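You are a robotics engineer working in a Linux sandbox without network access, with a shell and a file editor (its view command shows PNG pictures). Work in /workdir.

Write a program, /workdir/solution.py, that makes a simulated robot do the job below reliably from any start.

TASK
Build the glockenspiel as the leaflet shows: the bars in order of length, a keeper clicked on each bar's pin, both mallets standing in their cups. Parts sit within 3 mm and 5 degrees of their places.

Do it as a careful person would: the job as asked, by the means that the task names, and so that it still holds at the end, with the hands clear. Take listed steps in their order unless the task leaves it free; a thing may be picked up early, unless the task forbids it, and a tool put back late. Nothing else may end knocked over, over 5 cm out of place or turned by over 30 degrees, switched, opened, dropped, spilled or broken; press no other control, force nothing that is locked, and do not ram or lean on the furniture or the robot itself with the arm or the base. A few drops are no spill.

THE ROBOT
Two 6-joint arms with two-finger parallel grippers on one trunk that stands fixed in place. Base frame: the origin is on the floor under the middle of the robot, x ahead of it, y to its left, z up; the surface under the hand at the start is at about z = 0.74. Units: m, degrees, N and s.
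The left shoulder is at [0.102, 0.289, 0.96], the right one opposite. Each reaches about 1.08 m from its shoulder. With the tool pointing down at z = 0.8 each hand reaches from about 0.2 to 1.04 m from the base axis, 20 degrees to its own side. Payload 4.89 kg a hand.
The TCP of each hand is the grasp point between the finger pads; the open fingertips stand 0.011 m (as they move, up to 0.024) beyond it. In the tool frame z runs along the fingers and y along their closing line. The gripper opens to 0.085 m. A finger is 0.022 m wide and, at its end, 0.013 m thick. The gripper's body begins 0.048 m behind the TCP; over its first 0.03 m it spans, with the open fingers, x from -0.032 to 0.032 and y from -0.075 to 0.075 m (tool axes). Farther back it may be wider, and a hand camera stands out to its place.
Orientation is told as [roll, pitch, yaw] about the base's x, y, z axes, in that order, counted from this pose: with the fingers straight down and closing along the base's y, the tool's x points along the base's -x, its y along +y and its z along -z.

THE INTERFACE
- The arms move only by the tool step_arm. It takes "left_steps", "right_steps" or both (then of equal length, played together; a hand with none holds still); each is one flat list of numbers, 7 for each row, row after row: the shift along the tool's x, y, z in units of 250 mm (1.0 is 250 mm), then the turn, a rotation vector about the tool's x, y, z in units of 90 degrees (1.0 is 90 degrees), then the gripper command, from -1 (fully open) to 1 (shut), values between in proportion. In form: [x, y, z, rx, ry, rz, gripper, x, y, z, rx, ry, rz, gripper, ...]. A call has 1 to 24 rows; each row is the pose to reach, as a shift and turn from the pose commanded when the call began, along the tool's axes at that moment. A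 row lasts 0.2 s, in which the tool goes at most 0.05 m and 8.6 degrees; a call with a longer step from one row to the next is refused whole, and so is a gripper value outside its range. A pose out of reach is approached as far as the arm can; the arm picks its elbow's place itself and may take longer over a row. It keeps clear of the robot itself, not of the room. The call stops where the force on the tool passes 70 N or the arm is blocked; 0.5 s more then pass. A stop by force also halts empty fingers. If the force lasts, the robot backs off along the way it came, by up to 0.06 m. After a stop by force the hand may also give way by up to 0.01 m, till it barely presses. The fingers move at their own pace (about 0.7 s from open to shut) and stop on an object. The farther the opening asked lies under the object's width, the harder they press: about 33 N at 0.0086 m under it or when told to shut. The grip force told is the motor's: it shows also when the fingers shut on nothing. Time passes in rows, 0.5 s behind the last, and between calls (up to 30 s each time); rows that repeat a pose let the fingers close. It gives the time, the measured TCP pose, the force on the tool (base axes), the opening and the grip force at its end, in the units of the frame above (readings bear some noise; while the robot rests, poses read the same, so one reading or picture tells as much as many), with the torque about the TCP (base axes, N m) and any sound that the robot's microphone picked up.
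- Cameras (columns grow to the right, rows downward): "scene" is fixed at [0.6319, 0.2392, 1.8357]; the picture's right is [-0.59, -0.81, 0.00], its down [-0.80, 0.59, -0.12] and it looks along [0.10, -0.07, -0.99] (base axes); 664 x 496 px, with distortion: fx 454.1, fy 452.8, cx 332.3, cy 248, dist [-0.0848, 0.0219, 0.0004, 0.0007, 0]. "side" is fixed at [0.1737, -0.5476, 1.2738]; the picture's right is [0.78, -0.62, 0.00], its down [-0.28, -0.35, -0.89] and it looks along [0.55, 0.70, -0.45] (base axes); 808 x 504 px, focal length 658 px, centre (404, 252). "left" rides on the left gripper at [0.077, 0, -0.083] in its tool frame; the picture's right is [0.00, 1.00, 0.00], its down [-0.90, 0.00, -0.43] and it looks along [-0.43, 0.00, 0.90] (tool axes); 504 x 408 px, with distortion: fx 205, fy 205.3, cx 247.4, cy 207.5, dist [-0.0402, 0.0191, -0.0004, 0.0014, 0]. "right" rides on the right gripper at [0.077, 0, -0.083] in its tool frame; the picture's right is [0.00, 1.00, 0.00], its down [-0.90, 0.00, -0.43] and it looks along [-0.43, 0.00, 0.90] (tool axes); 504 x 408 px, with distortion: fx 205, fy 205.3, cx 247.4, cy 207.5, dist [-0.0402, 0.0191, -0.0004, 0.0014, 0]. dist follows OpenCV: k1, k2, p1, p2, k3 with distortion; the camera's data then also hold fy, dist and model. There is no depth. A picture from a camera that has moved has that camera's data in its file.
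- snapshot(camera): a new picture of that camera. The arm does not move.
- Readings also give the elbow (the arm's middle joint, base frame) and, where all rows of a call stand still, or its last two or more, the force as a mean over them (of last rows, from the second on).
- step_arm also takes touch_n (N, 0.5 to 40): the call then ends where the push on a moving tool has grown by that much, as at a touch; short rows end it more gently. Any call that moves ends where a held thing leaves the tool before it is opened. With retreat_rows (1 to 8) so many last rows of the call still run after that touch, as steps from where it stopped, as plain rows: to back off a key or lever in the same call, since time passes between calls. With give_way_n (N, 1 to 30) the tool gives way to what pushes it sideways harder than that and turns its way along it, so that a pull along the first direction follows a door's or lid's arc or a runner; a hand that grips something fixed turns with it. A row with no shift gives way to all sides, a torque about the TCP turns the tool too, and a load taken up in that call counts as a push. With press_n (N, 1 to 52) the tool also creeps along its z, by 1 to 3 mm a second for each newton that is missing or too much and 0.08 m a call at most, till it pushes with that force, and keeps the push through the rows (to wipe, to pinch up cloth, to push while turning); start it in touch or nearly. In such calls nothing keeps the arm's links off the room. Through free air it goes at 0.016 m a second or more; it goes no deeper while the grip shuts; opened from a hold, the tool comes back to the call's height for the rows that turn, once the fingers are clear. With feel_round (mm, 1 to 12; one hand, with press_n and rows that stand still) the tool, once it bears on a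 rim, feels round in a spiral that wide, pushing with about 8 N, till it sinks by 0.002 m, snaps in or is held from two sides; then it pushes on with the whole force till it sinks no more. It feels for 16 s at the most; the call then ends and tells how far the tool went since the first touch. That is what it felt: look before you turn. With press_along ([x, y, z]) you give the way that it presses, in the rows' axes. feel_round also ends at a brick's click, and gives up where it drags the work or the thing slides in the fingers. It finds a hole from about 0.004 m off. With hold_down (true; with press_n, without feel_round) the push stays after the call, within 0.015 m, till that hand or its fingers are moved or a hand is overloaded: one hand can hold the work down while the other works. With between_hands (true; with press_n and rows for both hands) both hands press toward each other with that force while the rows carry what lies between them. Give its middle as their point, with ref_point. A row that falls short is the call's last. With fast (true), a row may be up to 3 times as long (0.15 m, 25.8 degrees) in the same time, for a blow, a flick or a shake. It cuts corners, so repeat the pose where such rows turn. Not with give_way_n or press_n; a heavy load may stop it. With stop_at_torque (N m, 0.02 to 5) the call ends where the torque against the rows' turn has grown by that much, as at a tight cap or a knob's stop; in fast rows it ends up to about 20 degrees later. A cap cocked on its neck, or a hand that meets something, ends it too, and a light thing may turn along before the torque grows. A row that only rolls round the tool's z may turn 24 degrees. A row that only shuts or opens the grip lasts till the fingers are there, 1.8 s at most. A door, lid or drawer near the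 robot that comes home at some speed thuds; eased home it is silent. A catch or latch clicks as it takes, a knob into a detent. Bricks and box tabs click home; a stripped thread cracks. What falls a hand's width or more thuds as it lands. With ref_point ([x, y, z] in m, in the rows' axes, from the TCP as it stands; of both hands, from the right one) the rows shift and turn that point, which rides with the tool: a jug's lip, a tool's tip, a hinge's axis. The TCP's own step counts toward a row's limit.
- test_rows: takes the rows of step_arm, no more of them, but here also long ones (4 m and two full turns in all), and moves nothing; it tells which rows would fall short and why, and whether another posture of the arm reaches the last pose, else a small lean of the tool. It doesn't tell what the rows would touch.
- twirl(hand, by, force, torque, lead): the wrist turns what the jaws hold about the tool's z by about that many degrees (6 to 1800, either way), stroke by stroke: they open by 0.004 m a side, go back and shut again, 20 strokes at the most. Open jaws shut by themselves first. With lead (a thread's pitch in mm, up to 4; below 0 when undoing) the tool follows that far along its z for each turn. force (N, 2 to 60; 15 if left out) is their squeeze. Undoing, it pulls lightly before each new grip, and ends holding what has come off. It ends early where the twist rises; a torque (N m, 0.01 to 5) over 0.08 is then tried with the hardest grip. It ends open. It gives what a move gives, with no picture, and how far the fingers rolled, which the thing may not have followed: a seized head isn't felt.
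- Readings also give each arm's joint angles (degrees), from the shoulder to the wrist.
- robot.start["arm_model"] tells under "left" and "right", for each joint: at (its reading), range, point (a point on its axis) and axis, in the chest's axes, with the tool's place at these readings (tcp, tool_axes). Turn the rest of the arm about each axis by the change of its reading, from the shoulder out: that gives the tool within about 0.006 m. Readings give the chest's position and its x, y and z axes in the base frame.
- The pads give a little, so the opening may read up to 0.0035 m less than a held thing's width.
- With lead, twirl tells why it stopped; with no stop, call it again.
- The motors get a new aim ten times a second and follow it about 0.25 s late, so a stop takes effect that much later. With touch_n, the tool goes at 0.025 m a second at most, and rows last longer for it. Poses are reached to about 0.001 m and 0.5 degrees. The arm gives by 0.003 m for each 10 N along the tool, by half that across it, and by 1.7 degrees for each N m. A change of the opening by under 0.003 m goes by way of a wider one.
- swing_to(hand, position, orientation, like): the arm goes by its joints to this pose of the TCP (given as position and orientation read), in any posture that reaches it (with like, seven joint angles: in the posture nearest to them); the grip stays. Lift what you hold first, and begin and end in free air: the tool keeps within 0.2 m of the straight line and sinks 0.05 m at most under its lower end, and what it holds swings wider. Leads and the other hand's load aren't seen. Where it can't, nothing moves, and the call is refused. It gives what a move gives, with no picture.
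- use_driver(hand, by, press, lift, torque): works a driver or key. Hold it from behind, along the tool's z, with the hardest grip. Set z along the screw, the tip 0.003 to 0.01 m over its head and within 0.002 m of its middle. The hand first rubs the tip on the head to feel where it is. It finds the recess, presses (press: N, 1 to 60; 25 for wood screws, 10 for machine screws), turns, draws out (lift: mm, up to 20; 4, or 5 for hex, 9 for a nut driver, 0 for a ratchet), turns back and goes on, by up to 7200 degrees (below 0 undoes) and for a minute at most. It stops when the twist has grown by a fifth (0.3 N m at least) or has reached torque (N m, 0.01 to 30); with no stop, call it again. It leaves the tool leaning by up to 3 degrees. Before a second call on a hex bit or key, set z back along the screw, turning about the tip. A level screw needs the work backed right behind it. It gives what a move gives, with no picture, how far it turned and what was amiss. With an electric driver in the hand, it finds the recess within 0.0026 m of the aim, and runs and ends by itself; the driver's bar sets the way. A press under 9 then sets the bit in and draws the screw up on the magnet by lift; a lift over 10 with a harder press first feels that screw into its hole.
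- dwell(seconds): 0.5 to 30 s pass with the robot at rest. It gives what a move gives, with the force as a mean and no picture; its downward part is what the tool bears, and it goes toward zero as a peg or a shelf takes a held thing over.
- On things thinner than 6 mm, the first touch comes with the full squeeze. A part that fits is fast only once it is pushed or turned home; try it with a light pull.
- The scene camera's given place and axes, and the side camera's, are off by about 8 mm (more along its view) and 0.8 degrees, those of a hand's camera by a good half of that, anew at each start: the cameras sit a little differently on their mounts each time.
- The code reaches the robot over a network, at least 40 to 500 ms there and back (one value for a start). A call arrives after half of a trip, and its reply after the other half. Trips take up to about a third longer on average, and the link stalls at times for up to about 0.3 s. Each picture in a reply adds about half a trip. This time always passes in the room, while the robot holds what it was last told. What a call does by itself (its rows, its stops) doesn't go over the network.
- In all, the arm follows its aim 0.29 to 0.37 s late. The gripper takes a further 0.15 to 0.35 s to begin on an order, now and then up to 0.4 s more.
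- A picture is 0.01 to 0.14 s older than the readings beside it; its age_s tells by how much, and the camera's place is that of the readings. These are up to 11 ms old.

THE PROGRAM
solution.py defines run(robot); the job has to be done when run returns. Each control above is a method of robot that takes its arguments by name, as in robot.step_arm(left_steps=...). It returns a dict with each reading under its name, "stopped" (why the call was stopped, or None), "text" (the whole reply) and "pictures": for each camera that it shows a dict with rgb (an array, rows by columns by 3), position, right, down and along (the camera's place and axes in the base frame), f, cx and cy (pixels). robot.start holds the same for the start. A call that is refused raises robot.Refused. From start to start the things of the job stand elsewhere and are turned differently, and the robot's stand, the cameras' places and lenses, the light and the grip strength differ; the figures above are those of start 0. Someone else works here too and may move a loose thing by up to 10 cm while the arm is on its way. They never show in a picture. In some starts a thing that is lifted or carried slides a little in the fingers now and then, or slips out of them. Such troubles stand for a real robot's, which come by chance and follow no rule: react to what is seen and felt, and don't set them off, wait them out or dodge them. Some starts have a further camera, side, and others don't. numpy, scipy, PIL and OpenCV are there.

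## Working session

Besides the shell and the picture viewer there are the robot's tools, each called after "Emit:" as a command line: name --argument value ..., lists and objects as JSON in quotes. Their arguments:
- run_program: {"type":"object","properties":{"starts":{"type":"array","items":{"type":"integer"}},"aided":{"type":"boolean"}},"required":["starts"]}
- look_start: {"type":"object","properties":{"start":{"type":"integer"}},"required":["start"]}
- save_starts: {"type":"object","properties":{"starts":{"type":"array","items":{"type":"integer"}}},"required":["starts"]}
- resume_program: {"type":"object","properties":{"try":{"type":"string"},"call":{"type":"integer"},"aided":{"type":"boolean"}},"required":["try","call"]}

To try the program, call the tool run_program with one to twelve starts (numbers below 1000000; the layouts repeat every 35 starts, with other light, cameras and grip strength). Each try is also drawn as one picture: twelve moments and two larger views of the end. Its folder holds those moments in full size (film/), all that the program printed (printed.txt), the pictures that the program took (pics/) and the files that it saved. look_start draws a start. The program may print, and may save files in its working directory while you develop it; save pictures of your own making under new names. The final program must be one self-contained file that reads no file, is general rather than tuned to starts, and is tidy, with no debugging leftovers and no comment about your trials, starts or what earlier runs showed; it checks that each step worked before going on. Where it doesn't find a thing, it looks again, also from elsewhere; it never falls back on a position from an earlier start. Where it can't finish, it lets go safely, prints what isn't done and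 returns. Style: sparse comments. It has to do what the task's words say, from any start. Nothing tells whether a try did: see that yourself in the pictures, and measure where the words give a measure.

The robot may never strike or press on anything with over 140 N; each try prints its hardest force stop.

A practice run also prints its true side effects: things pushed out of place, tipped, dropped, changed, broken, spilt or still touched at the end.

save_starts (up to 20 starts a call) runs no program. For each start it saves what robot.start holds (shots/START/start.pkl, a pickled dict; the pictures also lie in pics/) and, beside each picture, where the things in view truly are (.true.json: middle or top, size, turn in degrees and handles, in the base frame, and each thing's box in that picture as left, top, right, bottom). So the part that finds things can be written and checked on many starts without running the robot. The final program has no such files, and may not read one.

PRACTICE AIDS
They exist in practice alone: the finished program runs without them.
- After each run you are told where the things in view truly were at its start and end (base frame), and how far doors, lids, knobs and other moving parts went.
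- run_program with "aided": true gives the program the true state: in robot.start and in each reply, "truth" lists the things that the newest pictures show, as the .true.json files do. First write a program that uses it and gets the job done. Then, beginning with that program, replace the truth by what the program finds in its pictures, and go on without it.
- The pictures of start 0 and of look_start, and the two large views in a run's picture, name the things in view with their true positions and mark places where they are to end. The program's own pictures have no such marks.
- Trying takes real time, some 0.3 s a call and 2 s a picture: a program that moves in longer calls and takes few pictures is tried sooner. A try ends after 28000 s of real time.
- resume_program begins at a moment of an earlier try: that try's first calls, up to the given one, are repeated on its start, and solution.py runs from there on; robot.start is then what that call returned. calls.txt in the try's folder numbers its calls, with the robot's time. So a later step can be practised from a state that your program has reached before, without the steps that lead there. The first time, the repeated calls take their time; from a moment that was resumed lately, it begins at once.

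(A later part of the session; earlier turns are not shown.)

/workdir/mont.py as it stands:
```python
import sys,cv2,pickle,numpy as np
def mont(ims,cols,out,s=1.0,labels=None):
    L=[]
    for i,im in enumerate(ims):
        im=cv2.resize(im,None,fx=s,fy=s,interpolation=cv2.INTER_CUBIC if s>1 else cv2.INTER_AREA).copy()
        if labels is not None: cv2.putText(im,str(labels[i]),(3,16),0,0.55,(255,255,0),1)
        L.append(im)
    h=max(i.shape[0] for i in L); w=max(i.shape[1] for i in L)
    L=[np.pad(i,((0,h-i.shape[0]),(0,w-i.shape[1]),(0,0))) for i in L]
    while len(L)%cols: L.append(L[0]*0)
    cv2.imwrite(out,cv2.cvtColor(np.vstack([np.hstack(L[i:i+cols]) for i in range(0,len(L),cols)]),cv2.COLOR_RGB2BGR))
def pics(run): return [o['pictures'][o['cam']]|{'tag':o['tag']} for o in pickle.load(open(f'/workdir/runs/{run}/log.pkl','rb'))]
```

Emit:
run_program --starts '[1009,1010,1011,1012,1013,1014,1015,1016,1017,1018]'

```text
start 1009: the program ran to its end; ended at 832 s after 405 calls; force stops 0; side effects: none; picture: runs/040_start1009/film.png
truly, at the start (base frame, m): glockenspiel frame middle [0.655, 0.321, 0.772], turned -90.0 degrees; red felt rail middle [0.78, 0.325, 0.767], turned -90.0 degrees; green felt rail middle [0.833, 0.325, 0.762], turned -90.0 degrees; red note bar middle [0.66, -0.029, 0.764], turned -90.0 degrees; orange note bar middle [0.66, 0.085, 0.764], turned -90.0 degrees; yellow note bar middle [0.66, -0.086, 0.764], turned -90.0 degrees; green note bar middle [0.66, 0.028, 0.764], turned -90.0 degrees; teal note bar middle [0.838, 0.028, 0.764], turned -90.0 degrees; blue note bar middle [0.838, -0.086, 0.764], turned -90.0 degrees; purple note bar middle [0.838, 0.085, 0.764], turned -90.0 degrees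; white note bar middle [0.838, -0.029, 0.764], turned -90.0 degrees; mallet middle [0.741, -0.147, 0.767], turned -90.0 degrees; mallet middle [0.741, -0.197, 0.767], turned -90.0 degrees; bar keeper middle [0.886, 0.246, 0.758], turned -91.0 degrees; bar keeper middle [0.964, 0.399, 0.746], turned -40.0 degrees; bar keeper middle [0.744, 0.269, 0.758], turned -66.0 degrees
truly, at the end (base frame, m): glockenspiel frame middle [0.655, 0.321, 0.772], turned -90.0 degrees; red felt rail middle [0.695, 0.339, 0.797], turned -93.0 degrees; green felt rail middle [0.615, 0.34, 0.792], turned -87.0 degrees; red note bar middle [0.654, 0.454, 0.799], turned -90.0 degrees; orange note bar middle [0.655, 0.423, 0.799], turned -91.0 degrees; yellow note bar middle [0.655, 0.389, 0.799], turned -91.0 degrees; green note bar middle [0.655, 0.356, 0.799], turned -91.0 degrees; teal note bar middle [0.654, 0.324, 0.799], turned -91.0 degrees; blue note bar middle [0.654, 0.29, 0.799], turned -91.0 degrees; purple note bar middle [0.654, 0.257, 0.799], turned -91.0 degrees; white note bar middle [0.655, 0.224, 0.799], turned -91.0 degrees; mallet middle [0.625, 0.159, 0.862], turned -40.0 degrees; mallet middle [0.685, 0.159, 0.862], turned -64.0 degrees; bar keeper middle [0.698, 0.389, 0.81], turned 0.0 degrees; bar keeper middle [0.694, 0.323, 0.81], turned 50.0 degrees; bar keeper middle [0.7, 0.422, 0.81], turned 21.0 degrees
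Setback: the orange bar slipped out.
Setback: the keeper slipped out.
The glockenspiel is built.

start 1010: the program ran to its end; ended at 715 s after 372 calls; force stops 0; side effects: none; picture: runs/040_start1010/film.png
truly, at the start (base frame, m): glockenspiel frame middle [0.655, 0.321, 0.772], turned -90.0 degrees; red felt rail middle [0.78, 0.325, 0.767], turned -90.0 degrees; green felt rail middle [0.833, 0.325, 0.762], turned -90.0 degrees; red note bar middle [0.66, -0.029, 0.764], turned -90.0 degrees; orange note bar middle [0.66, 0.085, 0.764], turned -90.0 degrees; yellow note bar middle [0.66, -0.086, 0.764], turned -90.0 degrees; green note bar middle [0.66, 0.028, 0.764], turned -90.0 degrees; teal note bar middle [0.838, 0.028, 0.764], turned -90.0 degrees; blue note bar middle [0.838, -0.086, 0.764], turned -90.0 degrees; purple note bar middle [0.838, 0.085, 0.764], turned -90.0 degrees; white note bar middle [0.838, -0.029, 0.764], turned -90.0 degrees; mallet middle [0.741, -0.147, 0.767], turned -90.0 degrees; mallet middle [0.741, -0.197, 0.767], turned -90.0 degrees; bar keeper middle [0.86, 0.516, 0.758], turned 20.0 degrees; bar keeper middle [0.927, 0.513, 0.746], turned -144.0 degrees; bar keeper middle [0.937, 0.119, 0.746], turned -100.0 degrees
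truly, at the end (base frame, m): glockenspiel frame middle [0.655, 0.321, 0.772], turned -90.0 degrees; red felt rail middle [0.695, 0.339, 0.797], turned -94.0 degrees; green felt rail middle [0.615, 0.34, 0.792], turned -87.0 degrees; red note bar middle [0.655, 0.456, 0.799], turned -91.0 degrees; orange note bar middle [0.655, 0.422, 0.799], turned -90.0 degrees; yellow note bar middle [0.655, 0.389, 0.799], turned -91.0 degrees; green note bar middle [0.655, 0.356, 0.799], turned -91.0 degrees; teal note bar middle [0.655, 0.323, 0.799], turned -90.0 degrees; blue note bar middle [0.655, 0.29, 0.799], turned -90.0 degrees; purple note bar middle [0.655, 0.256, 0.799], turned -90.0 degrees; white note bar middle [0.656, 0.224, 0.799], turned -91.0 degrees; mallet middle [0.625, 0.159, 0.862], turned -40.0 degrees; mallet middle [0.685, 0.159, 0.862], turned -66.0 degrees; bar keeper middle [0.69, 0.257, 0.81], turned 35.0 degrees; bar keeper middle [0.688, 0.224, 0.81], turned -56.0 degrees; bar keeper middle [0.7, 0.422, 0.81], turned -11.0 degrees
The glockenspiel is built.

start 1011: the program ran to its end; ended at 767 s after 431 calls; force stops 0; side effects: none; picture: runs/040_start1011/film.png
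truly, at the start (base frame, m): glockenspiel frame middle [0.655, 0.371, 0.772], turned -90.0 degrees; red felt rail middle [0.78, 0.375, 0.767], turned -90.0 degrees; green felt rail middle [0.833, 0.375, 0.762], turned -90.0 degrees; red note bar middle [0.66, 0.021, 0.764], turned -90.0 degrees; orange note bar middle [0.66, 0.135, 0.764], turned -90.0 degrees; yellow note bar middle [0.66, -0.036, 0.764], turned -90.0 degrees; green note bar middle [0.66, 0.078, 0.764], turned -90.0 degrees; teal note bar middle [0.838, 0.078, 0.764], turned -90.0 degrees; blue note bar middle [0.838, -0.036, 0.764], turned -90.0 degrees; purple note bar middle [0.838, 0.135, 0.764], turned -90.0 degrees; white note bar middle [0.838, 0.021, 0.764], turned -90.0 degrees; mallet middle [0.741, -0.097, 0.767], turned -90.0 degrees; mallet middle [0.741, -0.147, 0.767], turned -90.0 degrees; bar keeper middle [0.927, 0.544, 0.746], turned 54.0 degrees; bar keeper middle [0.938, 0.24, 0.746], turned -84.0 degrees; bar keeper middle [0.751, 0.361, 0.758], turned 4.0 degrees
truly, at the end (base frame, m): glockenspiel frame middle [0.655, 0.371, 0.772], turned -90.0 degrees; red felt rail middle [0.695, 0.39, 0.797], turned -93.0 degrees; green felt rail middle [0.614, 0.39, 0.792], turned -87.0 degrees; red note bar middle [0.655, 0.504, 0.799], turned -90.0 degrees; orange note bar middle [0.654, 0.472, 0.799], turned -90.0 degrees; yellow note bar middle [0.654, 0.44, 0.799], turned -91.0 degrees; green note bar middle [0.655, 0.406, 0.799], turned -90.0 degrees; teal note bar middle [0.654, 0.373, 0.799], turned -90.0 degrees; blue note bar middle [0.655, 0.34, 0.799], turned -91.0 degrees; purple note bar middle [0.655, 0.307, 0.799], turned -90.0 degrees; white note bar middle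 [0.655, 0.275, 0.799], turned -90.0 degrees; mallet middle [0.685, 0.209, 0.862], turned -65.0 degrees; mallet middle [0.625, 0.209, 0.862], turned -39.0 degrees; bar keeper middle [0.688, 0.274, 0.81], turned 146.0 degrees; bar keeper middle [0.701, 0.505, 0.81], turned 7.0 degrees; bar keeper middle [0.7, 0.472, 0.81], turned 96.0 degrees
The glockenspiel is built.

start 1012: the program ran to its end; ended at 979 s after 440 calls; force stops 0; side effects: none; picture: runs/040_start1012/film.png
truly, at the start (base frame, m): glockenspiel frame middle [0.655, 0.171, 0.772], turned -90.0 degrees; red felt rail middle [0.78, 0.175, 0.767], turned -90.0 degrees; green felt rail middle [0.833, 0.175, 0.762], turned -90.0 degrees; red note bar middle [0.66, -0.179, 0.764], turned -90.0 degrees; orange note bar middle [0.66, -0.065, 0.764], turned -90.0 degrees; yellow note bar middle [0.66, -0.236, 0.764], turned -90.0 degrees; green note bar middle [0.66, -0.122, 0.764], turned -90.0 degrees; teal note bar middle [0.838, -0.122, 0.764], turned -90.0 degrees; blue note bar middle [0.838, -0.236, 0.764], turned -90.0 degrees; purple note bar middle [0.838, -0.065, 0.764], turned -90.0 degrees; white note bar middle [0.838, -0.179, 0.764], turned -90.0 degrees; mallet middle [0.741, -0.297, 0.767], turned -90.0 degrees; mallet middle [0.741, -0.347, 0.767], turned -90.0 degrees; bar keeper middle [0.927, 0.234, 0.746], turned -78.0 degrees; bar keeper middle [0.744, 0.283, 0.758], turned 136.0 degrees; bar keeper middle [0.936, -0.013, 0.746], turned 91.0 degrees
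truly, at the end (base frame, m): glockenspiel frame middle [0.655, 0.171, 0.772], turned -90.0 degrees; red felt rail middle [0.695, 0.19, 0.797], turned -93.0 degrees; green felt rail middle [0.615, 0.19, 0.792], turned -87.0 degrees; red note bar middle [0.655, 0.306, 0.799], turned -89.0 degrees; orange note bar middle [0.654, 0.272, 0.799], turned -90.0 degrees; yellow note bar middle [0.655, 0.238, 0.799], turned -90.0 degrees; green note bar middle [0.655, 0.207, 0.799], turned -90.0 degrees; teal note bar middle [0.655, 0.173, 0.799], turned -90.0 degrees; blue note bar middle [0.655, 0.141, 0.799], turned -90.0 degrees; purple note bar middle [0.654, 0.108, 0.799], turned -90.0 degrees; white note bar middle [0.654, 0.074, 0.799], turned -90.0 degrees; mallet middle [0.684, 0.008, 0.862], turned -66.0 degrees; mallet middle [0.625, 0.009, 0.862], turned -39.0 degrees; bar keeper middle [0.698, 0.239, 0.81], turned -12.0 degrees; bar keeper middle [0.7, 0.272, 0.81], turned -134.0 degrees; bar keeper middle [0.692, 0.14, 0.81], turned -165.0 degrees
The glockenspiel is built.

start 1013: the program ran to its end; ended at 857 s after 402 calls; force stops 0; side effects: none; picture: runs/040_start1013/film.png
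truly, at the start (base frame, m): glockenspiel frame middle [0.705, 0.321, 0.772], turned -90.0 degrees; red felt rail middle [0.83, 0.325, 0.767], turned -90.0 degrees; green felt rail middle [0.883, 0.325, 0.762], turned -90.0 degrees; red note bar middle [0.71, -0.029, 0.764], turned -90.0 degrees; orange note bar middle [0.71, 0.085, 0.764], turned -90.0 degrees; yellow note bar middle [0.71, -0.086, 0.764], turned -90.0 degrees; green note bar middle [0.71, 0.028, 0.764], turned -90.0 degrees; teal note bar middle [0.888, 0.028, 0.764], turned -90.0 degrees; blue note bar middle [0.888, -0.086, 0.764], turned -90.0 degrees; purple note bar middle [0.888, 0.085, 0.764], turned -90.0 degrees; white note bar middle [0.888, -0.029, 0.764], turned -90.0 degrees; mallet middle [0.791, -0.147, 0.767], turned -90.0 degrees; mallet middle [0.791, -0.197, 0.767], turned -90.0 degrees; bar keeper middle [0.85, 0.513, 0.758], turned 61.0 degrees; bar keeper middle [0.987, 0.31, 0.746], turned -179.0 degrees; bar keeper middle [1.003, 0.5, 0.746], turned 12.0 degrees
truly, at the end (base frame, m): glockenspiel frame middle [0.705, 0.321, 0.772], turned -90.0 degrees; red felt rail middle [0.745, 0.339, 0.797], turned -93.0 degrees; green felt rail middle [0.665, 0.339, 0.792], turned -87.0 degrees; red note bar middle [0.705, 0.455, 0.799], turned -91.0 degrees; orange note bar middle [0.705, 0.421, 0.799], turned -90.0 degrees; yellow note bar middle [0.705, 0.388, 0.799], turned -90.0 degrees; green note bar middle [0.705, 0.355, 0.799], turned -90.0 degrees; teal note bar middle [0.705, 0.322, 0.799], turned -90.0 degrees; blue note bar middle [0.704, 0.289, 0.799], turned -89.0 degrees; purple note bar middle [0.705, 0.257, 0.799], turned -90.0 degrees; white note bar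 middle [0.705, 0.224, 0.799], turned -90.0 degrees; mallet middle [0.675, 0.159, 0.862], turned -41.0 degrees; mallet middle [0.735, 0.159, 0.862], turned -38.0 degrees; bar keeper middle [0.744, 0.323, 0.81], turned -134.0 degrees; bar keeper middle [0.746, 0.356, 0.81], turned -89.0 degrees; bar keeper middle [0.742, 0.29, 0.81], turned 42.0 degrees
The glockenspiel is built.

start 1014: the program ran to its end; ended at 754 s after 384 calls; force stops 0; side effects: none; picture: runs/040_start1014/film.png
truly, at the start (base frame, m): glockenspiel frame middle [0.705, 0.371, 0.772], turned -90.0 degrees; red felt rail middle [0.83, 0.375, 0.767], turned -90.0 degrees; green felt rail middle [0.883, 0.375, 0.762], turned -90.0 degrees; red note bar middle [0.71, 0.021, 0.764], turned -90.0 degrees; orange note bar middle [0.71, 0.135, 0.764], turned -90.0 degrees; yellow note bar middle [0.71, -0.036, 0.764], turned -90.0 degrees; green note bar middle [0.71, 0.078, 0.764], turned -90.0 degrees; teal note bar middle [0.888, 0.078, 0.764], turned -90.0 degrees; blue note bar middle [0.888, -0.036, 0.764], turned -90.0 degrees; purple note bar middle [0.888, 0.135, 0.764], turned -90.0 degrees; white note bar middle [0.888, 0.021, 0.764], turned -90.0 degrees; mallet middle [0.791, -0.097, 0.767], turned -90.0 degrees; mallet middle [0.791, -0.147, 0.767], turned -90.0 degrees; bar keeper middle [0.796, 0.333, 0.758], turned -101.0 degrees; bar keeper middle [1.047, 0.474, 0.746], turned 121.0 degrees; bar keeper middle [0.938, 0.213, 0.758], turned 80.0 degrees
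truly, at the end (base frame, m): glockenspiel frame middle [0.705, 0.371, 0.772], turned -90.0 degrees; red felt rail middle [0.745, 0.389, 0.797], turned -93.0 degrees; green felt rail middle [0.665, 0.39, 0.792], turned -87.0 degrees; red note bar middle [0.704, 0.505, 0.799], turned -90.0 degrees; orange note bar middle [0.705, 0.472, 0.799], turned -90.0 degrees; yellow note bar middle [0.705, 0.439, 0.799], turned -90.0 degrees; green note bar middle [0.705, 0.407, 0.799], turned -90.0 degrees; teal note bar middle [0.704, 0.372, 0.799], turned -90.0 degrees; blue note bar middle [0.704, 0.341, 0.799], turned -90.0 degrees; purple note bar middle [0.704, 0.307, 0.799], turned -90.0 degrees; white note bar middle [0.704, 0.274, 0.799], turned -90.0 degrees; mallet middle [0.735, 0.208, 0.862], turned -89.0 degrees; mallet middle [0.675, 0.209, 0.862], turned -39.0 degrees; bar keeper middle [0.748, 0.439, 0.81], turned -12.0 degrees; bar keeper middle [0.738, 0.274, 0.81], turned -149.0 degrees; bar keeper middle [0.752, 0.505, 0.81], turned 170.0 degrees
The glockenspiel is built.

start 1015: the program ran to its end; ended at 760 s after 386 calls; force stops 0; side effects: none; picture: runs/040_start1015/film.png
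truly, at the start (base frame, m): glockenspiel frame middle [0.655, 0.271, 0.772], turned -90.0 degrees; red felt rail middle [0.78, 0.275, 0.767], turned -90.0 degrees; green felt rail middle [0.833, 0.275, 0.762], turned -90.0 degrees; red note bar middle [0.66, -0.079, 0.764], turned -90.0 degrees; orange note bar middle [0.66, 0.035, 0.764], turned -90.0 degrees; yellow note bar middle [0.66, -0.136, 0.764], turned -90.0 degrees; green note bar middle [0.66, -0.022, 0.764], turned -90.0 degrees; teal note bar middle [0.838, -0.022, 0.764], turned -90.0 degrees; blue note bar middle [0.838, -0.136, 0.764], turned -90.0 degrees; purple note bar middle [0.838, 0.035, 0.764], turned -90.0 degrees; white note bar middle [0.838, -0.079, 0.764], turned -90.0 degrees; mallet middle [0.741, -0.197, 0.767], turned -90.0 degrees; mallet middle [0.741, -0.247, 0.767], turned -90.0 degrees; bar keeper middle [0.878, 0.217, 0.758], turned -83.0 degrees; bar keeper middle [0.951, 0.413, 0.746], turned -105.0 degrees; bar keeper middle [0.874, 0.13, 0.758], turned 109.0 degrees
truly, at the end (base frame, m): glockenspiel frame middle [0.655, 0.271, 0.772], turned -90.0 degrees; red felt rail middle [0.695, 0.289, 0.797], turned -94.0 degrees; green felt rail middle [0.615, 0.289, 0.792], turned -87.0 degrees; red note bar middle [0.655, 0.404, 0.799], turned -91.0 degrees; orange note bar middle [0.655, 0.372, 0.799], turned -90.0 degrees; yellow note bar middle [0.655, 0.339, 0.799], turned -90.0 degrees; green note bar middle [0.654, 0.306, 0.799], turned -90.0 degrees; teal note bar middle [0.655, 0.272, 0.799], turned -90.0 degrees; blue note bar middle [0.655, 0.24, 0.799], turned -90.0 degrees; purple note bar middle [0.654, 0.207, 0.799], turned -90.0 degrees; white note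 bar middle [0.654, 0.173, 0.799], turned -91.0 degrees; mallet middle [0.685, 0.108, 0.862], turned -66.0 degrees; mallet middle [0.625, 0.108, 0.862], turned -65.0 degrees; bar keeper middle [0.698, 0.338, 0.81], turned 7.0 degrees; bar keeper middle [0.692, 0.239, 0.81], turned -15.0 degrees; bar keeper middle [0.7, 0.371, 0.81], turned -161.0 degrees
The glockenspiel is built.

start 1016: the program ran to its end; ended at 850 s after 397 calls; force stops 0; side effects: none; picture: runs/040_start1016/film.png
truly, at the start (base frame, m): glockenspiel frame middle [0.655, 0.171, 0.772], turned -90.0 degrees; red felt rail middle [0.78, 0.175, 0.767], turned -90.0 degrees; green felt rail middle [0.833, 0.175, 0.762], turned -90.0 degrees; red note bar middle [0.66, -0.179, 0.764], turned -90.0 degrees; orange note bar middle [0.66, -0.065, 0.764], turned -90.0 degrees; yellow note bar middle [0.66, -0.236, 0.764], turned -90.0 degrees; green note bar middle [0.66, -0.122, 0.764], turned -90.0 degrees; teal note bar middle [0.838, -0.122, 0.764], turned -90.0 degrees; blue note bar middle [0.838, -0.236, 0.764], turned -90.0 degrees; purple note bar middle [0.838, -0.065, 0.764], turned -90.0 degrees; white note bar middle [0.838, -0.179, 0.764], turned -90.0 degrees; mallet middle [0.741, -0.297, 0.767], turned -90.0 degrees; mallet middle [0.741, -0.347, 0.767], turned -90.0 degrees; bar keeper middle [0.904, 0.271, 0.758], turned -87.0 degrees; bar keeper middle [0.927, 0.063, 0.746], turned 88.0 degrees; bar keeper middle [0.744, 0.143, 0.758], turned 70.0 degrees
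truly, at the end (base frame, m): glockenspiel frame middle [0.655, 0.171, 0.772], turned -90.0 degrees; red felt rail middle [0.694, 0.19, 0.797], turned -93.0 degrees; green felt rail middle [0.616, 0.189, 0.792], turned -87.0 degrees; red note bar middle [0.655, 0.305, 0.799], turned -90.0 degrees; orange note bar middle [0.655, 0.272, 0.799], turned -89.0 degrees; yellow note bar middle [0.655, 0.239, 0.799], turned -90.0 degrees; green note bar middle [0.655, 0.207, 0.799], turned -90.0 degrees; teal note bar middle [0.654, 0.174, 0.799], turned -89.0 degrees; blue note bar middle [0.655, 0.141, 0.799], turned -89.0 degrees; purple note bar middle [0.654, 0.107, 0.799], turned -89.0 degrees; white note bar middle [0.655, 0.074, 0.799], turned -90.0 degrees; mallet middle [0.684, 0.009, 0.862], turned -64.0 degrees; mallet middle [0.624, 0.009, 0.862], turned -65.0 degrees; bar keeper middle [0.695, 0.206, 0.81], turned 5.0 degrees; bar keeper middle [0.697, 0.239, 0.81], turned 111.0 degrees; bar keeper middle [0.701, 0.305, 0.81], turned 160.0 degrees
The glockenspiel is built.

start 1017: the program ran to its end; ended at 735 s after 375 calls; force stops 0; side effects: none; picture: runs/040_start1017/film.png
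truly, at the start (base frame, m): glockenspiel frame middle [0.655, 0.221, 0.772], turned -90.0 degrees; red felt rail middle [0.78, 0.225, 0.767], turned -90.0 degrees; green felt rail middle [0.833, 0.225, 0.762], turned -90.0 degrees; red note bar middle [0.66, -0.129, 0.764], turned -90.0 degrees; orange note bar middle [0.66, -0.015, 0.764], turned -90.0 degrees; yellow note bar middle [0.66, -0.186, 0.764], turned -90.0 degrees; green note bar middle [0.66, -0.072, 0.764], turned -90.0 degrees; teal note bar middle [0.838, -0.072, 0.764], turned -90.0 degrees; blue note bar middle [0.838, -0.186, 0.764], turned -90.0 degrees; purple note bar middle [0.838, -0.015, 0.764], turned -90.0 degrees; white note bar middle [0.838, -0.129, 0.764], turned -90.0 degrees; mallet middle [0.741, -0.247, 0.767], turned -90.0 degrees; mallet middle [0.741, -0.297, 0.767], turned -90.0 degrees; bar keeper middle [0.968, 0.375, 0.746], turned -179.0 degrees; bar keeper middle [0.867, 0.4, 0.758], turned -101.0 degrees; bar keeper middle [0.913, 0.161, 0.758], turned 129.0 degrees
truly, at the end (base frame, m): glockenspiel frame middle [0.655, 0.221, 0.772], turned -90.0 degrees; red felt rail middle [0.695, 0.239, 0.797], turned -93.0 degrees; green felt rail middle [0.615, 0.24, 0.792], turned -87.0 degrees; red note bar middle [0.656, 0.356, 0.799], turned -90.0 degrees; orange note bar middle [0.655, 0.322, 0.799], turned -90.0 degrees; yellow note bar middle [0.654, 0.289, 0.799], turned -90.0 degrees; green note bar middle [0.655, 0.256, 0.799], turned -90.0 degrees; teal note bar middle [0.654, 0.223, 0.799], turned -91.0 degrees; blue note bar middle [0.655, 0.19, 0.799], turned -90.0 degrees; purple note bar middle [0.655, 0.157, 0.799], turned -90.0 degrees; white note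 bar middle [0.655, 0.125, 0.799], turned -90.0 degrees; mallet middle [0.685, 0.058, 0.862], turned -64.0 degrees; mallet middle [0.625, 0.059, 0.862], turned -38.0 degrees; bar keeper middle [0.689, 0.124, 0.81], turned -44.0 degrees; bar keeper middle [0.69, 0.157, 0.81], turned -12.0 degrees; bar keeper middle [0.696, 0.256, 0.81], turned -141.0 degrees
Setback: the red rail is not where it was.
The glockenspiel is built.

start 1018: the program ran to its end; ended at 848 s after 421 calls; force stops 0; side effects: none; picture: runs/040_start1018/film.png
truly, at the start (base frame, m): glockenspiel frame middle [0.643, 0.322, 0.772], turned -90.0 degrees; red felt rail middle [0.768, 0.326, 0.767], turned -90.0 degrees; green felt rail middle [0.821, 0.326, 0.762], turned -90.0 degrees; red note bar middle [0.649, -0.028, 0.764], turned -90.0 degrees; orange note bar middle [0.649, 0.086, 0.764], turned -90.0 degrees; yellow note bar middle [0.649, -0.085, 0.764], turned -90.0 degrees; green note bar middle [0.649, 0.029, 0.764], turned -90.0 degrees; teal note bar middle [0.827, 0.029, 0.764], turned -90.0 degrees; blue note bar middle [0.827, -0.085, 0.764], turned -90.0 degrees; purple note bar middle [0.827, 0.086, 0.764], turned -90.0 degrees; white note bar middle [0.827, -0.028, 0.764], turned -90.0 degrees; mallet middle [0.731, -0.146, 0.767], turned -90.0 degrees; mallet middle [0.731, -0.196, 0.767], turned -90.0 degrees; bar keeper middle [0.881, 0.377, 0.758], turned 94.0 degrees; bar keeper middle [0.852, 0.123, 0.758], turned -68.0 degrees; bar keeper middle [0.937, 0.462, 0.746], turned -164.0 degrees
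truly, at the end (base frame, m): glockenspiel frame middle [0.643, 0.322, 0.772], turned -90.0 degrees; red felt rail middle [0.682, 0.341, 0.797], turned -93.0 degrees; green felt rail middle [0.603, 0.34, 0.792], turned -86.0 degrees; red note bar middle [0.642, 0.457, 0.799], turned -89.0 degrees; orange note bar middle [0.642, 0.424, 0.799], turned -89.0 degrees; yellow note bar middle [0.642, 0.391, 0.799], turned -89.0 degrees; green note bar middle [0.642, 0.356, 0.799], turned -89.0 degrees; teal note bar middle [0.642, 0.324, 0.799], turned -89.0 degrees; blue note bar middle [0.643, 0.29, 0.799], turned -89.0 degrees; purple note bar middle [0.642, 0.258, 0.799], turned -89.0 degrees; white note bar middle [0.643, 0.226, 0.799], turned -89.0 degrees; mallet middle [0.613, 0.16, 0.862], turned -65.0 degrees; mallet middle [0.673, 0.159, 0.862], turned -65.0 degrees; bar keeper middle [0.683, 0.358, 0.81], turned -174.0 degrees; bar keeper middle [0.687, 0.424, 0.81], turned 80.0 degrees; bar keeper middle [0.676, 0.226, 0.81], turned -74.0 degrees
Setback: the green rail is not where it was.
Setback: the green bar slipped out.
Setback: the teal bar slipped out.
The glockenspiel is built.
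```

```bash
cd /workdir; ls runs/040_start1009/ runs/040_start1009/film; python3 - <<'EOF'
import cv2,glob,numpy as np
from mont import mont
ims=[]
for s in range(1009,1019):
    f=sorted(glob.glob(f'runs/040_start{s}/pics/*.png'),key=lambda f:int(f.split('/')[-1].split('_')[0]))
    im=cv2.imread(f[-2])[...,::-1][:330].copy(); cv2.putText(im,str(s),(5,25),0,0.8,(255,255,0),2); ims.append(im)
mont(ims,3,'my/m.png',1)
EOF
```

```text
runs/040_start1009/:
calls.txt
film
film.png
pics
printed.txt
solution.py

runs/040_start1009/film:
00_0s.png
01_26s.png
02_72s.png
03_105s.png
04_144s.png
05_190s.png
06_265s.png
07_333s.png
08_413s.png
09_515s.png
10_731s.png
11_832s.png
```

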